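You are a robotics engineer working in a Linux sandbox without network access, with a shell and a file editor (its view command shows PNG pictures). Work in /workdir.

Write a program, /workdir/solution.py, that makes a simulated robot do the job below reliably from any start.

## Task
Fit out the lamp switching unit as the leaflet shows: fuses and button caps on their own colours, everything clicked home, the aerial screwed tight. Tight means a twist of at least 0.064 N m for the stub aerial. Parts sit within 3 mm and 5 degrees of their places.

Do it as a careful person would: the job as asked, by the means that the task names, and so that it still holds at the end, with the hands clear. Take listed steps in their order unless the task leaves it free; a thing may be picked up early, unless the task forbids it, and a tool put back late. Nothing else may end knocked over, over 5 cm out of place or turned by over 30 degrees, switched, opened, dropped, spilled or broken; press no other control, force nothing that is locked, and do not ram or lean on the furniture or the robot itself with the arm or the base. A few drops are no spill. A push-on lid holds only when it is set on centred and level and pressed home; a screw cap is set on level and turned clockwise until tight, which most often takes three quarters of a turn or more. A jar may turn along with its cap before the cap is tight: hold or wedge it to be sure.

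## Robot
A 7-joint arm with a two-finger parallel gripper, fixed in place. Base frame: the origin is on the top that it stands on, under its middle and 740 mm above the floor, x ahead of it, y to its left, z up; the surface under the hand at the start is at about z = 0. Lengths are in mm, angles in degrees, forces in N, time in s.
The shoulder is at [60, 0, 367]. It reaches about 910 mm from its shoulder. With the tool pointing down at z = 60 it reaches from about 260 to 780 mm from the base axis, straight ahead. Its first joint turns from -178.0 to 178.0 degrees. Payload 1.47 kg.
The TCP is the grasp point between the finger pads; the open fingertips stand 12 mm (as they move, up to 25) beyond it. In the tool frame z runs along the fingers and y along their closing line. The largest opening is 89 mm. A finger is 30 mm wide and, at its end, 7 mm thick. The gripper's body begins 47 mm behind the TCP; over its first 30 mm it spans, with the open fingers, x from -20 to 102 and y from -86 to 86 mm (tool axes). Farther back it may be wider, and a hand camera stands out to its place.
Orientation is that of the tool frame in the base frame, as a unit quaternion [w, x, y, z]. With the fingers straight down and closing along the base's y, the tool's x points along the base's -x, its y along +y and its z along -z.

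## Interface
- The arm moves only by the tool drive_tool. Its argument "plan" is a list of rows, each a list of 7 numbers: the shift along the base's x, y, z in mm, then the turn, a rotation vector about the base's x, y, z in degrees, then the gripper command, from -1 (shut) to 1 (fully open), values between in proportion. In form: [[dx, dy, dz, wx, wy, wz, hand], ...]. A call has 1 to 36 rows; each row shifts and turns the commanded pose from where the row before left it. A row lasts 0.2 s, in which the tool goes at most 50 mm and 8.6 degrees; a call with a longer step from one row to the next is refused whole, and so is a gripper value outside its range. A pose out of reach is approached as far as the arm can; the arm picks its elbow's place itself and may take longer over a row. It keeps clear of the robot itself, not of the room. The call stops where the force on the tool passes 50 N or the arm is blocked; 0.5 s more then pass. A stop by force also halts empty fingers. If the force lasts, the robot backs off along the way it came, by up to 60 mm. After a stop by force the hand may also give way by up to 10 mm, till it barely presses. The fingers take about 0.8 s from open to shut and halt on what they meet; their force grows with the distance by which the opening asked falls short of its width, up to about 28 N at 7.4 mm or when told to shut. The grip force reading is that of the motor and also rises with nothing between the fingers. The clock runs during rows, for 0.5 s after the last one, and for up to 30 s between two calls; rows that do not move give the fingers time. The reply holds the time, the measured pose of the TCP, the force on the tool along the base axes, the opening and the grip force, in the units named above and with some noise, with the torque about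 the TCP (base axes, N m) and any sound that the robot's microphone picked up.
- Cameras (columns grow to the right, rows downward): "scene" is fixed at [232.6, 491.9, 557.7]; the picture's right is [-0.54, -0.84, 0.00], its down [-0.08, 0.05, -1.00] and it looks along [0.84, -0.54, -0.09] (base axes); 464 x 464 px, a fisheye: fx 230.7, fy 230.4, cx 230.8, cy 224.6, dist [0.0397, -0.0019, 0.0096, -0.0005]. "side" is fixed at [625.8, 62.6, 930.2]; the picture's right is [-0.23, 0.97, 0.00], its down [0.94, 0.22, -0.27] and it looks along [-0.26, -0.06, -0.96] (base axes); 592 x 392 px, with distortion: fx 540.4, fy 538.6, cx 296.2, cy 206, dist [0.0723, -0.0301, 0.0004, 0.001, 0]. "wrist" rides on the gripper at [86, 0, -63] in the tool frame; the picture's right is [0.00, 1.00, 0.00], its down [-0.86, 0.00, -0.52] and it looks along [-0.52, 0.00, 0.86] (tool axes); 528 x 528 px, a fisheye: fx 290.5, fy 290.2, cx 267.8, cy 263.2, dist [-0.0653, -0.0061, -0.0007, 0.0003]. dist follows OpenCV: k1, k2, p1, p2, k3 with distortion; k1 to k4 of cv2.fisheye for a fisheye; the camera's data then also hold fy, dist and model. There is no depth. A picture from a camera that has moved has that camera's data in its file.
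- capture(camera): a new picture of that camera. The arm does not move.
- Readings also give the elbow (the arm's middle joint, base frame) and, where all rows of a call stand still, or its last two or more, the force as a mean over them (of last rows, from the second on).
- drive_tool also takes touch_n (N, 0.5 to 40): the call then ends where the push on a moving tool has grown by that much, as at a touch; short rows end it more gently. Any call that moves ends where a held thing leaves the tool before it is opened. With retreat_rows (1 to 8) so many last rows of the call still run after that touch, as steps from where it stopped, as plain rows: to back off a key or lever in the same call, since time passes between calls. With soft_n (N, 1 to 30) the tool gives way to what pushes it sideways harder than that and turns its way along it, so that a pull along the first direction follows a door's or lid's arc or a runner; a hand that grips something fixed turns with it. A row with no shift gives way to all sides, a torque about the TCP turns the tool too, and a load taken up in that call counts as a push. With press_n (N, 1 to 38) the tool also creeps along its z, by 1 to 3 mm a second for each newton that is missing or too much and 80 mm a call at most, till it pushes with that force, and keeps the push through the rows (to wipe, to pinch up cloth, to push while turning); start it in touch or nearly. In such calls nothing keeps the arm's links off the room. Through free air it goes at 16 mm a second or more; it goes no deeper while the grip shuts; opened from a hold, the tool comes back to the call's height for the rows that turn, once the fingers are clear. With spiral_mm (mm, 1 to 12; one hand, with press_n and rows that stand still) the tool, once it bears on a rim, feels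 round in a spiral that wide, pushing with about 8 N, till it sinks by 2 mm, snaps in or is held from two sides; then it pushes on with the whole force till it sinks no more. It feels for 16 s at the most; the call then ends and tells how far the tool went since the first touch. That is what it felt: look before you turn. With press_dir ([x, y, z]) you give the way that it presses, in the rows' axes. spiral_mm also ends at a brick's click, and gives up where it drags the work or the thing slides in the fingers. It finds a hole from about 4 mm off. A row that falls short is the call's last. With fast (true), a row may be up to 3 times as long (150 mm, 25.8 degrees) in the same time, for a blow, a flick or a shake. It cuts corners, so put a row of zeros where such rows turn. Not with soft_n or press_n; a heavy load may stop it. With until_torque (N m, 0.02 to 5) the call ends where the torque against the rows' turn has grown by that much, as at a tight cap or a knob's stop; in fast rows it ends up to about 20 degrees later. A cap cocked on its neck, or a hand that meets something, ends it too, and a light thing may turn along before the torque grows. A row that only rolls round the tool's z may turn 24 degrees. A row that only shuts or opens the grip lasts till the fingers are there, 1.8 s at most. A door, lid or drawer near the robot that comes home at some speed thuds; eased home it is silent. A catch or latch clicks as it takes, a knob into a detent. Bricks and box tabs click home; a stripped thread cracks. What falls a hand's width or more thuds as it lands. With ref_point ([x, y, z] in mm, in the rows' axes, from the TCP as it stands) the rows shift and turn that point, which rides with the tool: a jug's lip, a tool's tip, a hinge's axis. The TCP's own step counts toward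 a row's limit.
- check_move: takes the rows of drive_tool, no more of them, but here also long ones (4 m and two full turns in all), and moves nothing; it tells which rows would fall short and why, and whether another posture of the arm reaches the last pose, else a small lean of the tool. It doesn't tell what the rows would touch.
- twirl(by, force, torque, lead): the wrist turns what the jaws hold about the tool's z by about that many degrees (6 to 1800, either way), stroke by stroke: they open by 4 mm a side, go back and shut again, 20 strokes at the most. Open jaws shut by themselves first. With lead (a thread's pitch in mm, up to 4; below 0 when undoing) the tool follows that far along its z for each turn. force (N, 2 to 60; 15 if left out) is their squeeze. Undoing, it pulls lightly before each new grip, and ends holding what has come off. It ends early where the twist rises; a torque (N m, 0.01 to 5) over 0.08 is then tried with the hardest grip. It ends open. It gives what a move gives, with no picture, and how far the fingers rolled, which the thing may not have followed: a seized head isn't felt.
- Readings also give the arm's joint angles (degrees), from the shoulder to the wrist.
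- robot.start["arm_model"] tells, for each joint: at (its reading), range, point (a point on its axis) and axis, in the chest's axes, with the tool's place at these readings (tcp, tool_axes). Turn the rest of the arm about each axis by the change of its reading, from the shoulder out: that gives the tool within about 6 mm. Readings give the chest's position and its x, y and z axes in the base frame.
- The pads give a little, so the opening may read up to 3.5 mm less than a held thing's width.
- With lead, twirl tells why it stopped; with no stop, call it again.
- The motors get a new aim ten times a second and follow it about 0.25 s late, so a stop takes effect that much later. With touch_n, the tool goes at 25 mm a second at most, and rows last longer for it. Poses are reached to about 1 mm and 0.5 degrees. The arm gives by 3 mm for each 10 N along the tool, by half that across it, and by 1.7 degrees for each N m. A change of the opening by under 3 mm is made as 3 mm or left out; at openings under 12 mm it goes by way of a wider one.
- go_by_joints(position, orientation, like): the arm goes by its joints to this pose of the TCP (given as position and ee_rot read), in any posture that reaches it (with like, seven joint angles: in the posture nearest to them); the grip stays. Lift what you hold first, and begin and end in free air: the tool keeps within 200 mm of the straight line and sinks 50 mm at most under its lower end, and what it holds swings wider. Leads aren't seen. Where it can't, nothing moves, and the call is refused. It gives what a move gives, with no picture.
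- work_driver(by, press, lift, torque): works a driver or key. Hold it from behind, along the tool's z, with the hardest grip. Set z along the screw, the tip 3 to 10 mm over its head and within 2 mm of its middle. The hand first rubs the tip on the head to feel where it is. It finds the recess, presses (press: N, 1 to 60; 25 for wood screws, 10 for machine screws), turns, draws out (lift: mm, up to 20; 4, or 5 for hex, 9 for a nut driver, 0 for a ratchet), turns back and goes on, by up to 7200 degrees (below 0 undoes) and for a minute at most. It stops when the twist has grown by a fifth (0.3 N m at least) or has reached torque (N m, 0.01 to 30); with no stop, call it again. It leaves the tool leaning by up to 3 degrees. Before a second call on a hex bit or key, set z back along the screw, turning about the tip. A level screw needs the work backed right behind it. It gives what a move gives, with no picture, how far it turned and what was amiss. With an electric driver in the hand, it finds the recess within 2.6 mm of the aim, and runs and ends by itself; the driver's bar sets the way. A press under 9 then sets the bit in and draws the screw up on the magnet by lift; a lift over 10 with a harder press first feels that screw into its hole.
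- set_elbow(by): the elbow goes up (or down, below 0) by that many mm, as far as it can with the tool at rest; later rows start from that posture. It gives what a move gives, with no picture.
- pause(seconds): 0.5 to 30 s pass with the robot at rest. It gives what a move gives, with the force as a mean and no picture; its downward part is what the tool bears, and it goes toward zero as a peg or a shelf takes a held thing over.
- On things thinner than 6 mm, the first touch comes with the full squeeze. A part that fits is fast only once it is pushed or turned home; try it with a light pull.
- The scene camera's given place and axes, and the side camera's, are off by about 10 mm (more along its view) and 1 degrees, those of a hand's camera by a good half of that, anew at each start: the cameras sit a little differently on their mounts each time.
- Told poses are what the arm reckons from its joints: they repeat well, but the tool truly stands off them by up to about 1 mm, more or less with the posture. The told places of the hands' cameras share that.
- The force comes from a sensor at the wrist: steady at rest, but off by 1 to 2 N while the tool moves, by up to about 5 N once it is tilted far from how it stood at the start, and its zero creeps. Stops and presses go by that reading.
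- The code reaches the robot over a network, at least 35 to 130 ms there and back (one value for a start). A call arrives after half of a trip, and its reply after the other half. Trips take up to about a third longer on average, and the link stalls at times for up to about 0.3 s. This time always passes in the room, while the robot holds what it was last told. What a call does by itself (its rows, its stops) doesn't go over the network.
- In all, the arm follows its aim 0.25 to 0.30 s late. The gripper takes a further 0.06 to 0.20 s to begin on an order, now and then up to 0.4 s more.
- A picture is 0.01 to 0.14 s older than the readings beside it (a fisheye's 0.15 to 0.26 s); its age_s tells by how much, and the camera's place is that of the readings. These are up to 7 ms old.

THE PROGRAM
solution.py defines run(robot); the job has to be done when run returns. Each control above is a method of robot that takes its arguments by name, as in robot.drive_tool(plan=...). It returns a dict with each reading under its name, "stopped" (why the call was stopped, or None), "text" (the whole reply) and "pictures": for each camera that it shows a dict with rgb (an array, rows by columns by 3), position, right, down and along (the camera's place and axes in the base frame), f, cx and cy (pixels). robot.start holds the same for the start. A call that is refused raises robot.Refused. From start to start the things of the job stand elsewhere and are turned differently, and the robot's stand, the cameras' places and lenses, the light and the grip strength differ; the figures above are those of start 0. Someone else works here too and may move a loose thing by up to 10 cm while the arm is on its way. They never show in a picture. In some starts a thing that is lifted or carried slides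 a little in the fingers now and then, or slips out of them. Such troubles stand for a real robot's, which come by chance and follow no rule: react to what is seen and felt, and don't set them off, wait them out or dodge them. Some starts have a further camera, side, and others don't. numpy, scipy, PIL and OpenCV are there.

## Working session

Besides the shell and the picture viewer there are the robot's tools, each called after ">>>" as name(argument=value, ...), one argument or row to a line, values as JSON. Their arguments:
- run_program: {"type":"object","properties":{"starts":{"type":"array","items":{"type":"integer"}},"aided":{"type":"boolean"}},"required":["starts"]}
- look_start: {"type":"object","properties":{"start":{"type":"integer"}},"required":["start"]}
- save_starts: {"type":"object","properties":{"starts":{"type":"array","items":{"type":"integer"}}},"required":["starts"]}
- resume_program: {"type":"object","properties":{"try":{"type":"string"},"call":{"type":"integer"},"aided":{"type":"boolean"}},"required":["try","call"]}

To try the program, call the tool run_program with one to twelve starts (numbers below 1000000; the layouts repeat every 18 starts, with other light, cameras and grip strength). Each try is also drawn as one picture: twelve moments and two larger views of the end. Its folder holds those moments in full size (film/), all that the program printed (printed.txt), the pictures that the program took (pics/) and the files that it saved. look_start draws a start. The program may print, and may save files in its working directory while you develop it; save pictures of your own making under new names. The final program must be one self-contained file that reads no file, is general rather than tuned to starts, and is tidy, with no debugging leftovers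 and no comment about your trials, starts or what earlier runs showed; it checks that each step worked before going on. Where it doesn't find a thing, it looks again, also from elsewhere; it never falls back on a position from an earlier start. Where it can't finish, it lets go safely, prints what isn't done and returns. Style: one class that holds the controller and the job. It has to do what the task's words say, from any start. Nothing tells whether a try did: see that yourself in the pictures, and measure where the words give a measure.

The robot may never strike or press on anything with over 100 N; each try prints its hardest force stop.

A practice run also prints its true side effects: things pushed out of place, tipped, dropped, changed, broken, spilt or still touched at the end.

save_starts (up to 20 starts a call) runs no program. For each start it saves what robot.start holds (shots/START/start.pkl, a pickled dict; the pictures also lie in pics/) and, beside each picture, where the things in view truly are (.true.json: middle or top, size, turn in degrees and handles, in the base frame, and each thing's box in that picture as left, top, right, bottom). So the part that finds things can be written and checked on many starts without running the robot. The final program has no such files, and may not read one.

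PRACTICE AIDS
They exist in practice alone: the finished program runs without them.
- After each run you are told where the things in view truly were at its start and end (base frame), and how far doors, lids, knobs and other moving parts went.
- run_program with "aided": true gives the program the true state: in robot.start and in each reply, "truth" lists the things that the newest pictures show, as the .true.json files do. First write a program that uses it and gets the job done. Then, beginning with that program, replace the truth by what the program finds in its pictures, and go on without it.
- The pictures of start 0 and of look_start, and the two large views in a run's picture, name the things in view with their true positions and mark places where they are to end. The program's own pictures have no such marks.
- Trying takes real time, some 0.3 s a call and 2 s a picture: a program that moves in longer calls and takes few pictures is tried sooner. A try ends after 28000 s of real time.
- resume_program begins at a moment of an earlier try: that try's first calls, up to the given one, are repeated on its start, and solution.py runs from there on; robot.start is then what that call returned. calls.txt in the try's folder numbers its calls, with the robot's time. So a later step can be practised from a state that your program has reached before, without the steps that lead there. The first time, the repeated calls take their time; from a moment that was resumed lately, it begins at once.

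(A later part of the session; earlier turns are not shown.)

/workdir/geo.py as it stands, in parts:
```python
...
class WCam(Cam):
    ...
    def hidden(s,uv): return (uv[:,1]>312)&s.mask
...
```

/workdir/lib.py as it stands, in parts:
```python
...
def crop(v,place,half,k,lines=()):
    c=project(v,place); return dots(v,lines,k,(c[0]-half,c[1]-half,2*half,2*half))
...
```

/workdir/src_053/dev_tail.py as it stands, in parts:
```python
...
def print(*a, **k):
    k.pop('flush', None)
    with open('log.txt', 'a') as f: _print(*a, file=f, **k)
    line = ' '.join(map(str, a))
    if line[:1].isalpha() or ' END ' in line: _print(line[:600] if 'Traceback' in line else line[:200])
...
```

View /tmp/ends/e0.png

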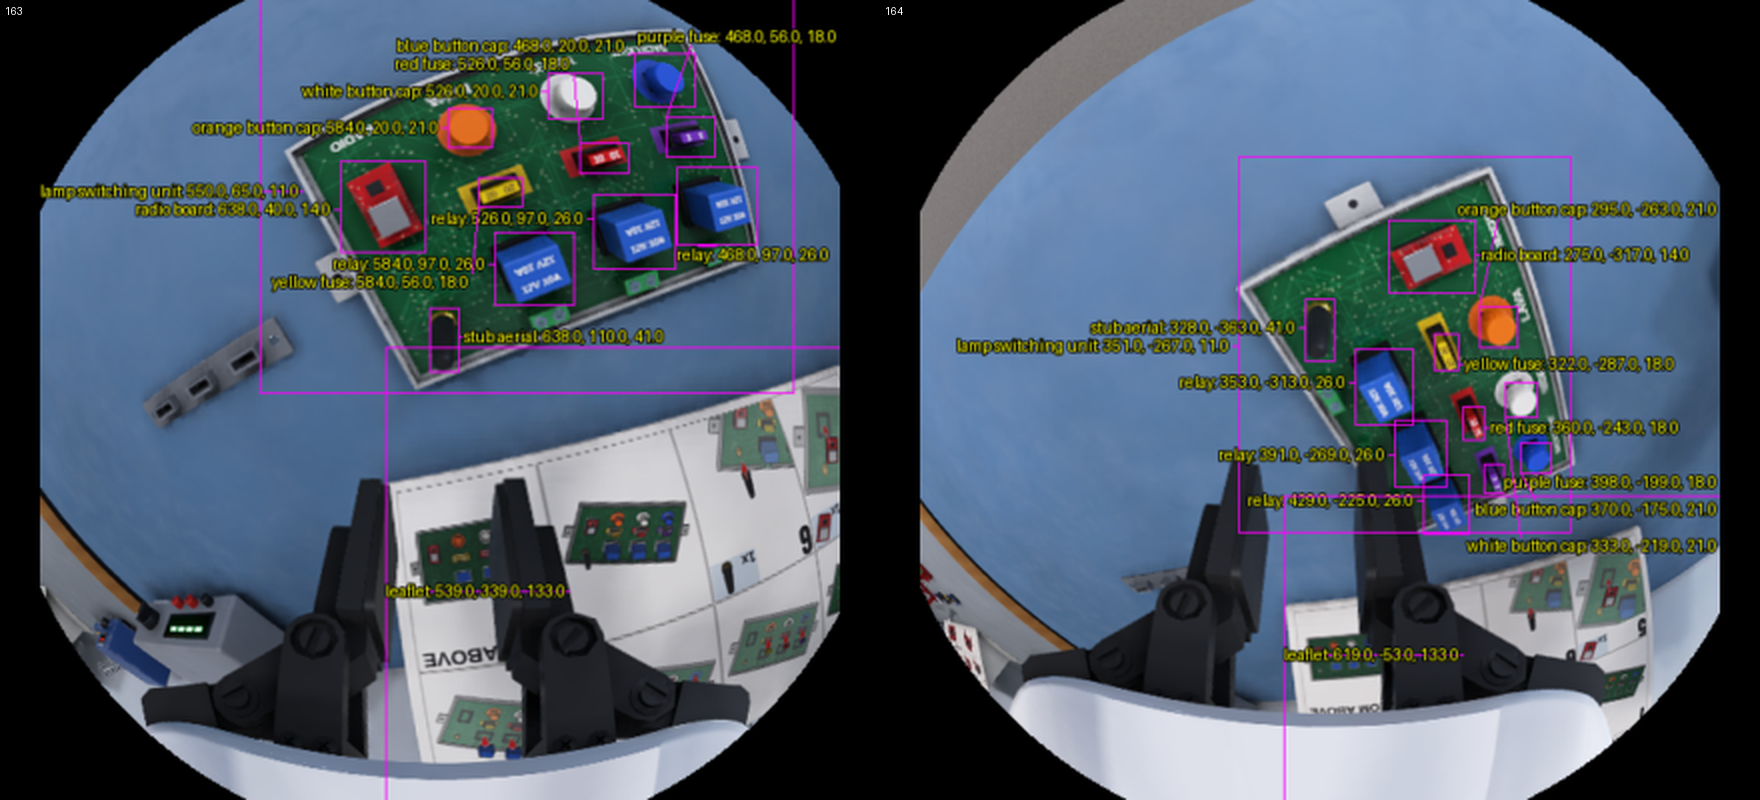

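View /tmp/ends/e1.png

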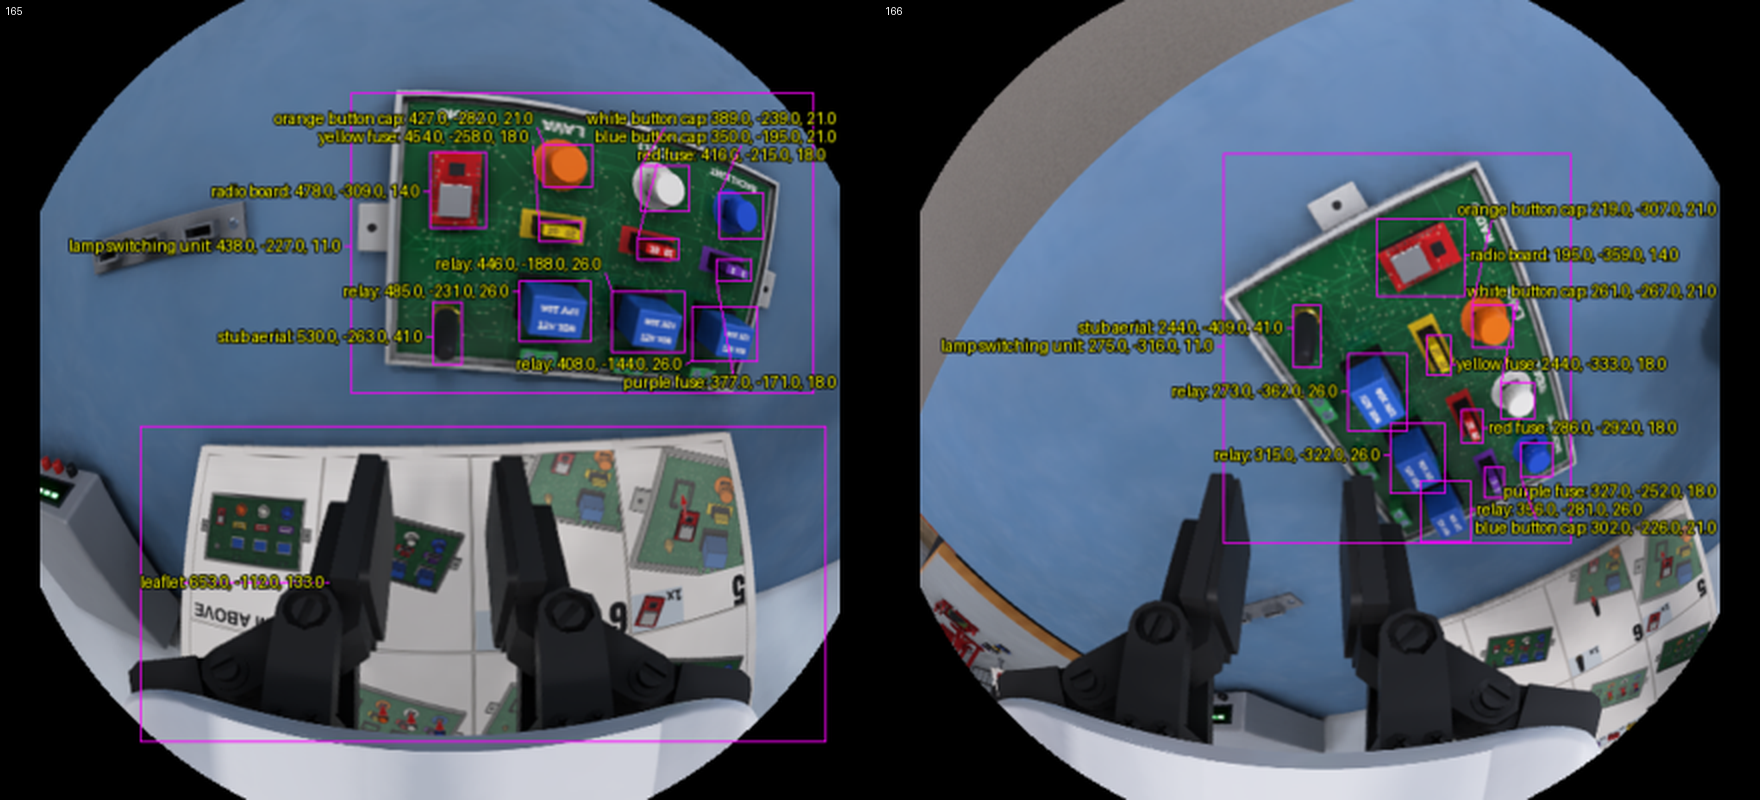

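View /tmp/ends/e2.png

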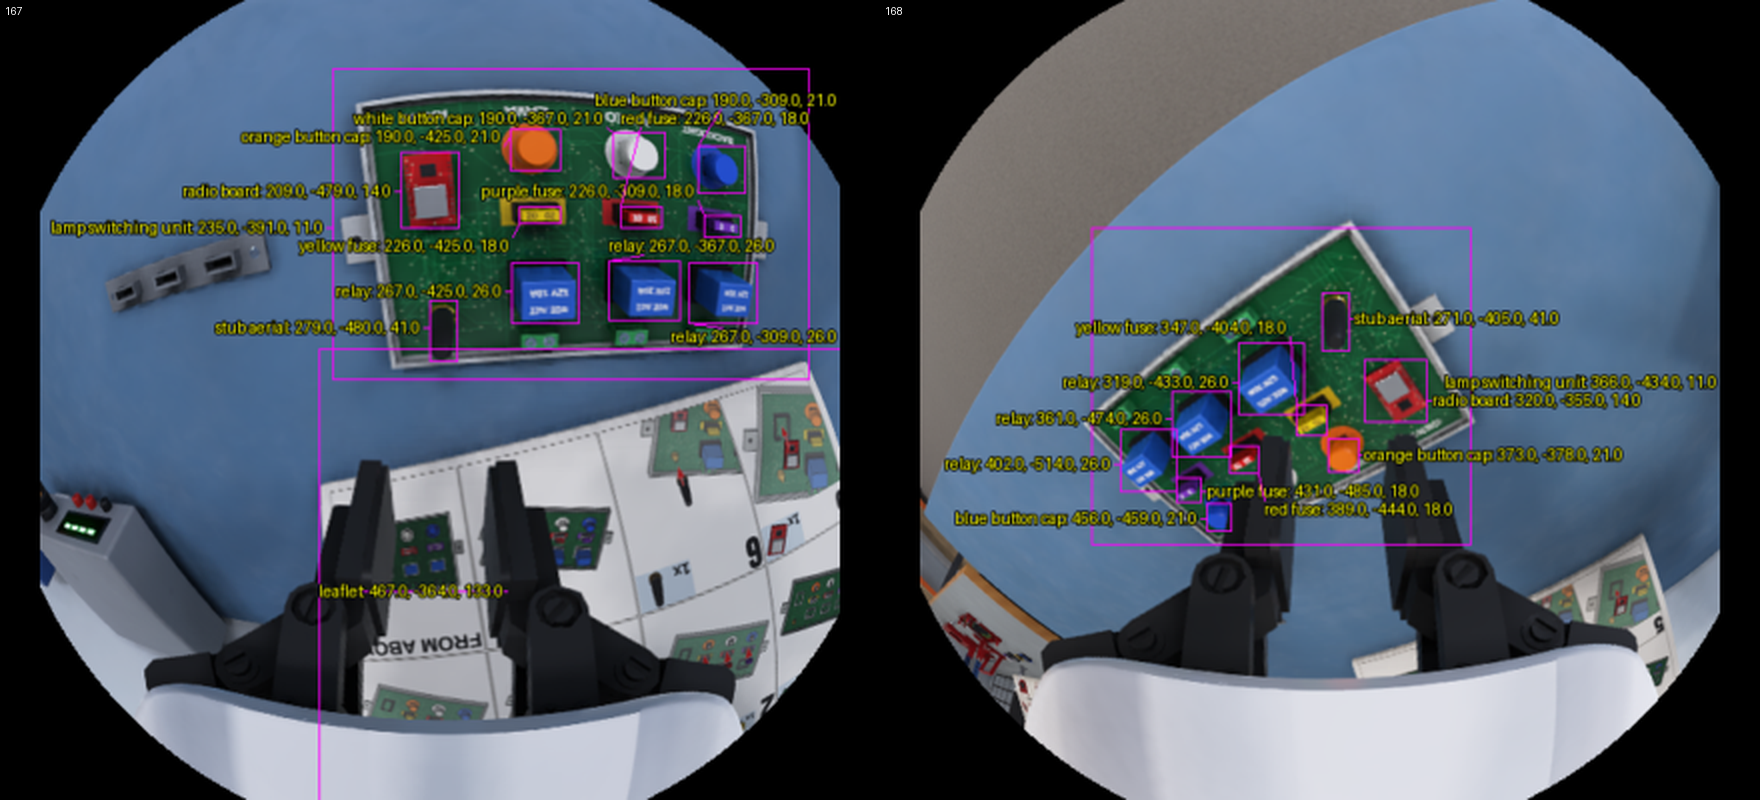

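View /tmp/ends/e3.png

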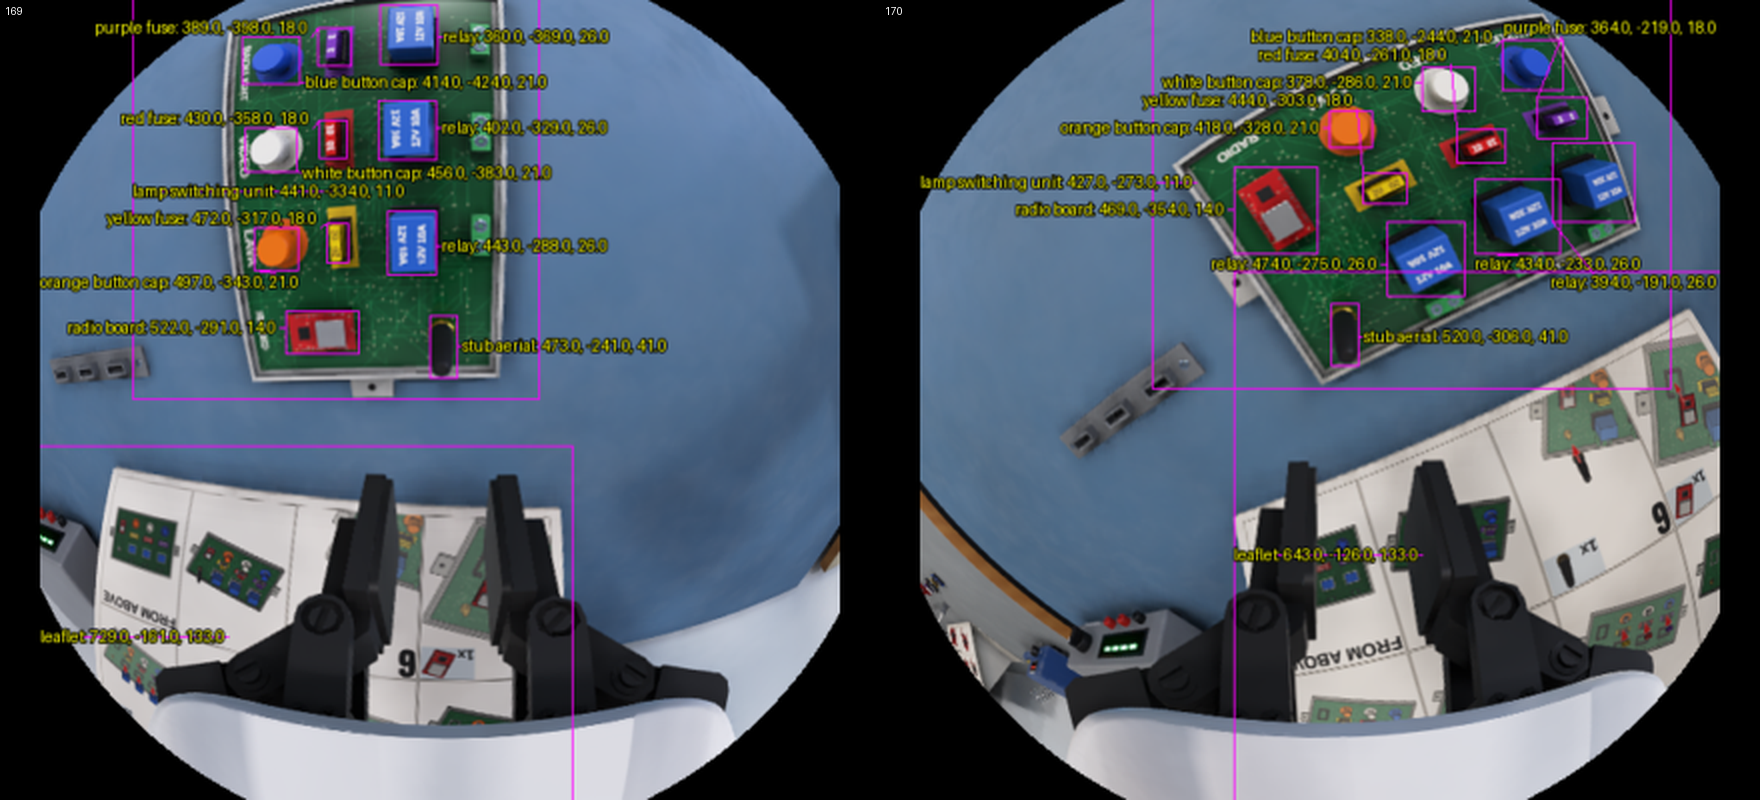

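View /tmp/ends/e4.png

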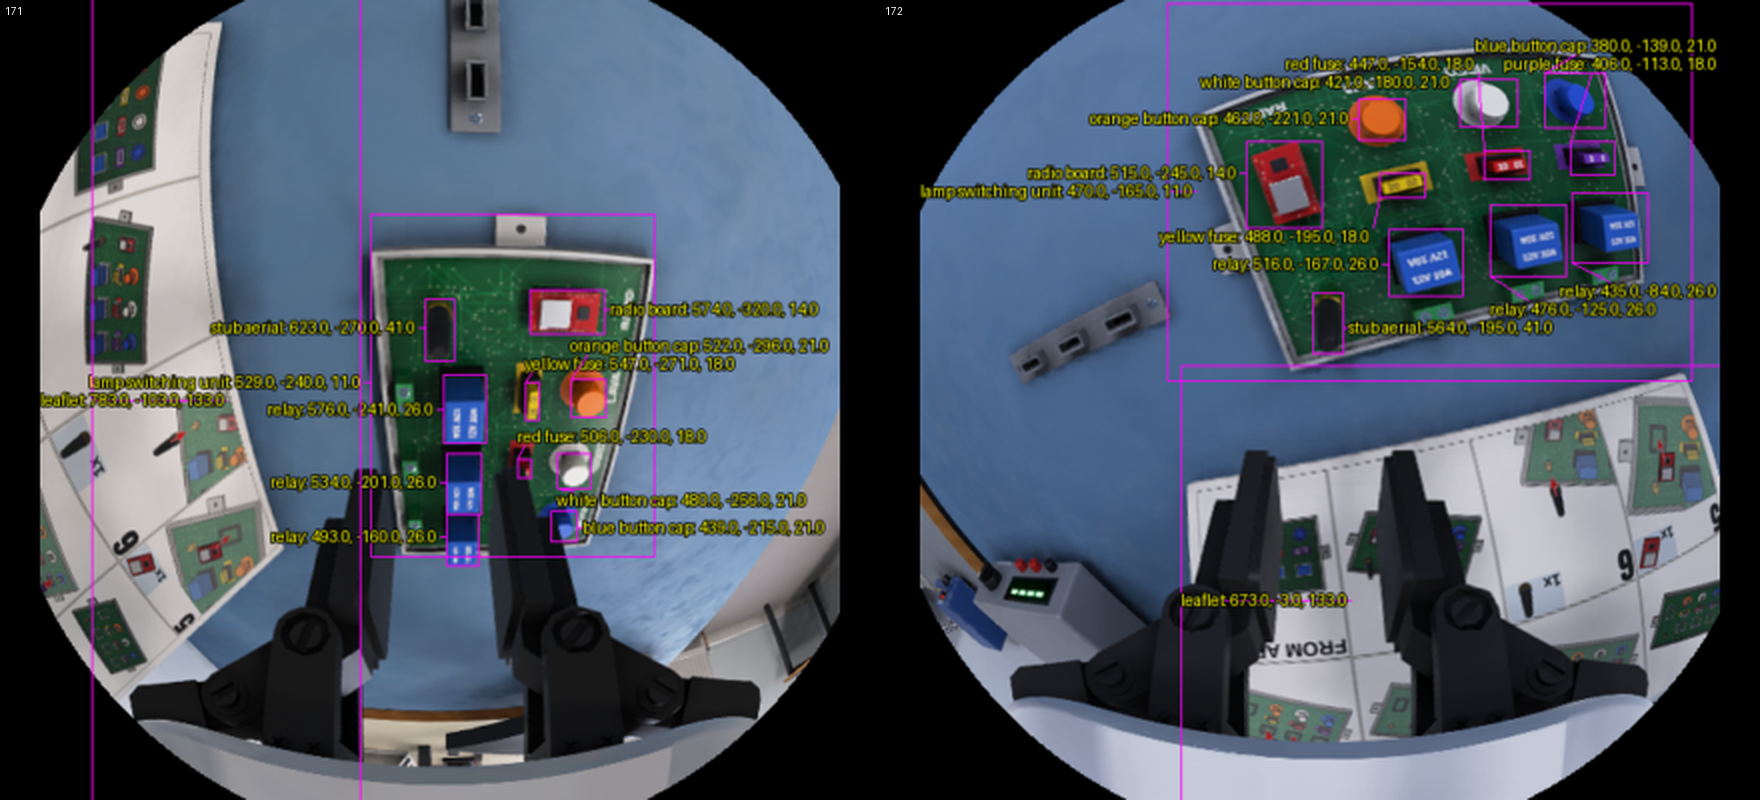

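```bash
cd /workdir && python3 - <<'E'
import numpy as np
from PIL import Image
# order: caps blue, white, orange; fuses purple, red, yellow; relays x3; radio; aerial
seats=np.array([(-82,-45),(-24,-45),(34,-45),(-82,-9),(-24,-9),(34,-9),(-82,32),(-24,32),(34,32),(88,-25),(88,45)],float)
N=(np.nan,np.nan)
D={163:((550,65),[(468,20),(526,20),(584,20),(468,56),(526,56),(584,56),(468,97),(526,97),(584,97),(638,40),(638,110)]),
164:((351,-267),[(370,-175),(333,-219),(295,-263),(398,-199),(360,-243),(322,-287),(429,-225),(391,-269),(353,-313),(275,-317),(328,-363)]),
165:((438,-227),[(350,-195),(389,-239),(427,-282),(377,-171),(416,-215),(454,-258),(408,-144),(446,-188),(485,-231),(478,-309),(530,-263)]),
166:((275,-316),[(302,-226),(261,-267),(219,-307),(327,-252),(286,-292),(244,-333),(356,-281),(315,-322),(273,-362),(195,-359),(244,-409)]),
167:((235,-391),[(190,-309),(190,-367),(190,-425),(226,-309),(226,-367),(226,-425),(267,-309),(267,-367),(267,-425),(209,-479),(279,-480)]),
168:((366,-434),[(456,-459),N,(373,-378),(431,-485),(389,-444),(347,-404),(402,-514),(361,-474),(319,-433),(320,-355),(271,-405)]),
169:((441,-334),[(414,-424),(456,-383),(497,-343),(389,-398),(430,-358),(472,-317),(360,-369),(402,-329),(443,-288),(522,-291),(473,-241)]),
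170:((427,-273),[(338,-244),(378,-286),(418,-328),(364,-219),(404,-261),(444,-303),(394,-191),(434,-233),(474,-275),(469,-354),(520,-306)]),
171:((529,-240),[(439,-215),(480,-256),(522,-296),N,(506,-230),(547,-271),(493,-160),(534,-201),(576,-241),(574,-320),(623,-270)]),
172:((470,-165),[(380,-139),(421,-180),(462,-221),(406,-113),(447,-154),(488,-195),(435,-84),(476,-125),(516,-167),(515,-245),(564,-195)])}
for s,(c,p) in D.items():
    z=(np.array(p,float)-c)@[1,1j]; w=seats@[1,1j]; ok=~np.isnan(z)
    r=np.sum(z[ok]*w[ok].conj()); r/=abs(r)
    print(s,'yaw %.1f'%np.degrees(np.angle(r)),'worst offset %.1f mm'%np.abs(z-r*w)[ok].max(), 'hidden:',[np.round([(r*w[i]).real+c[0],(r*w[i]).imag+c[1]]) for i in np.where(~ok)[0]])
sheet=Image.new('RGB',(1920,1000))
for j,s in enumerate((168,171)):
    sheet.paste(Image.open(f'runs/053_start{s}/film.png').convert('RGB').crop((0,600,640,1000)).resize((960,600),Image.LANCZOS),(960*j,0))
    import glob
    f=sorted(glob.glob(f'runs/053_start{s}/pics/*_wrist.png'))[-2:]
    for k,g in enumerate(f):
        sheet.paste(Image.open(g).convert('RGB').resize((400,400)),(960*j+420*k,600))
sheet.save('/tmp/ends/hidden.png')
E
```

```text
163 yaw 0.0 worst offset 0.0 mm hidden: []
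164 yaw -130.7 worst offset 0.7 mm hidden: []
165 yaw -48.5 worst offset 0.6 mm hidden: []
166 yaw -135.6 worst offset 0.8 mm hidden: []
167 yaw -90.2 worst offset 1.0 mm hidden: []
168 yaw 135.8 worst offset 0.9 mm hidden: [array([ 415., -418.])]
169 yaw 44.3 worst offset 1.2 mm hidden: []
170 yaw -46.7 worst offset 0.9 mm hidden: []
171 yaw -44.5 worst offset 0.8 mm hidden: [array([ 464., -189.])]
172 yaw -45.0 worst offset 0.9 mm hidden: []
```

View /tmp/ends/hidden.png

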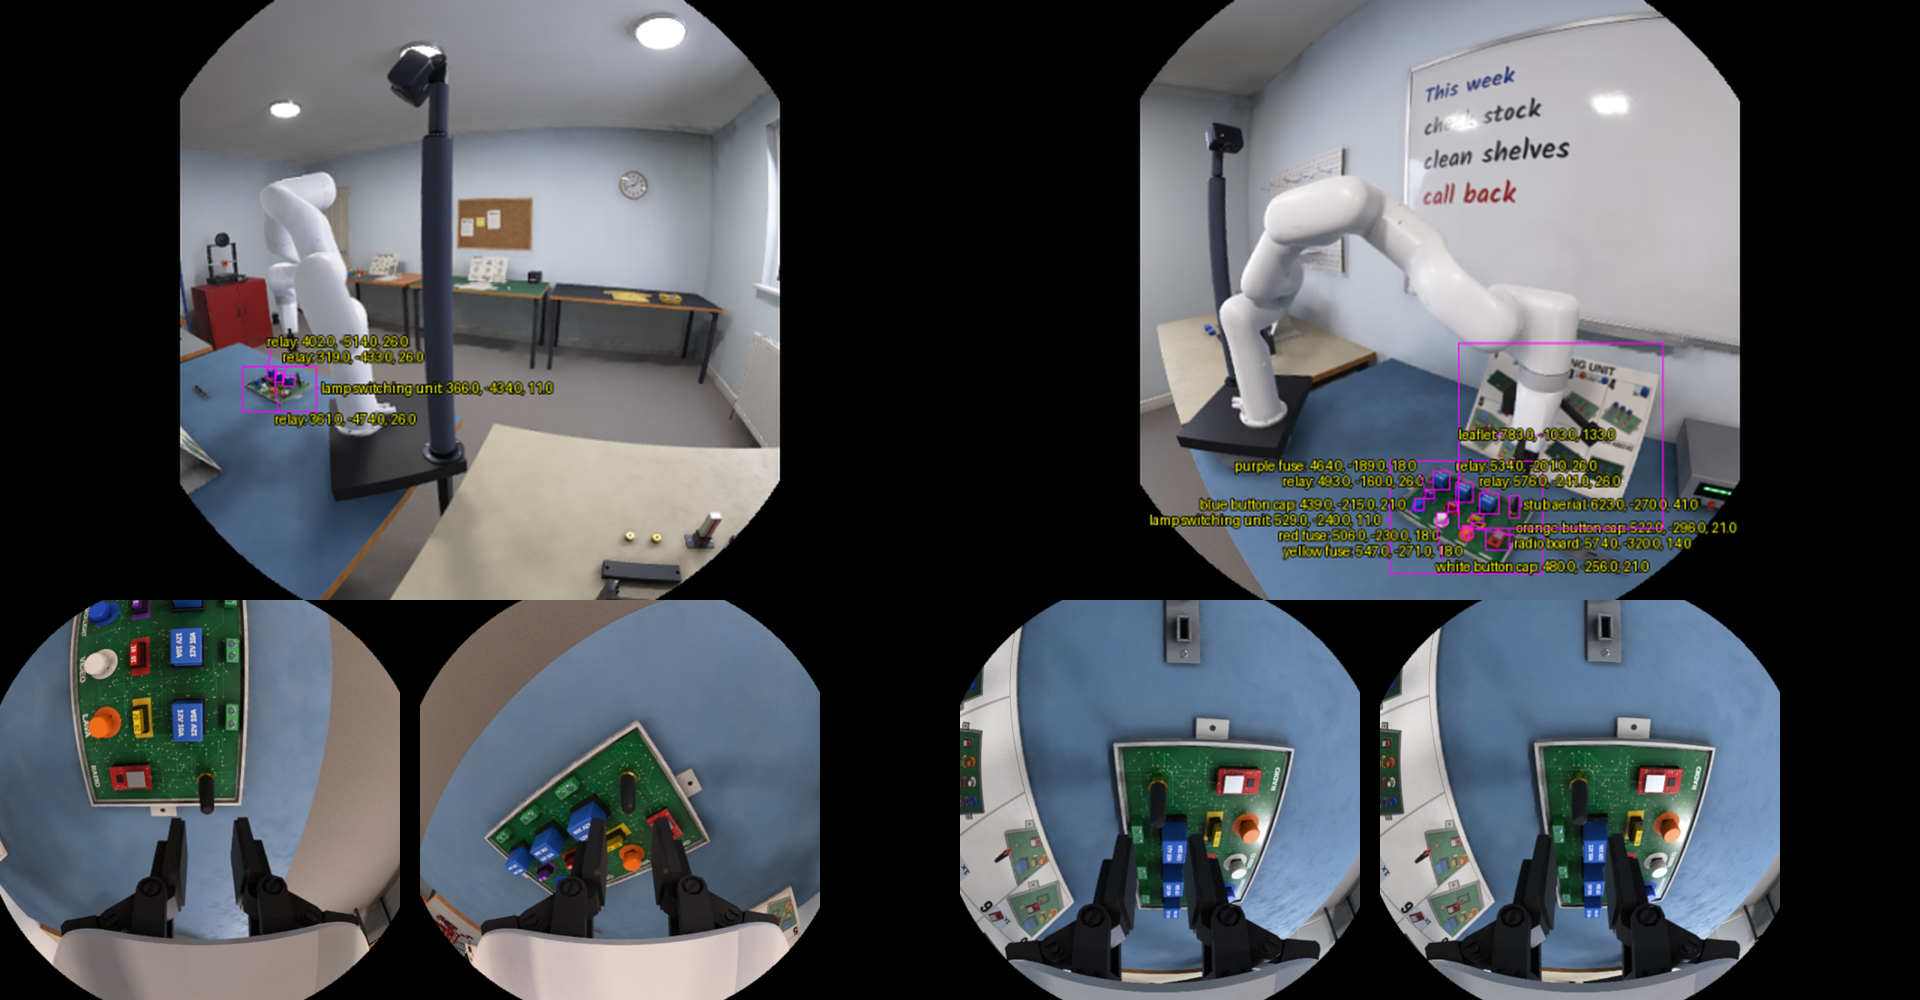

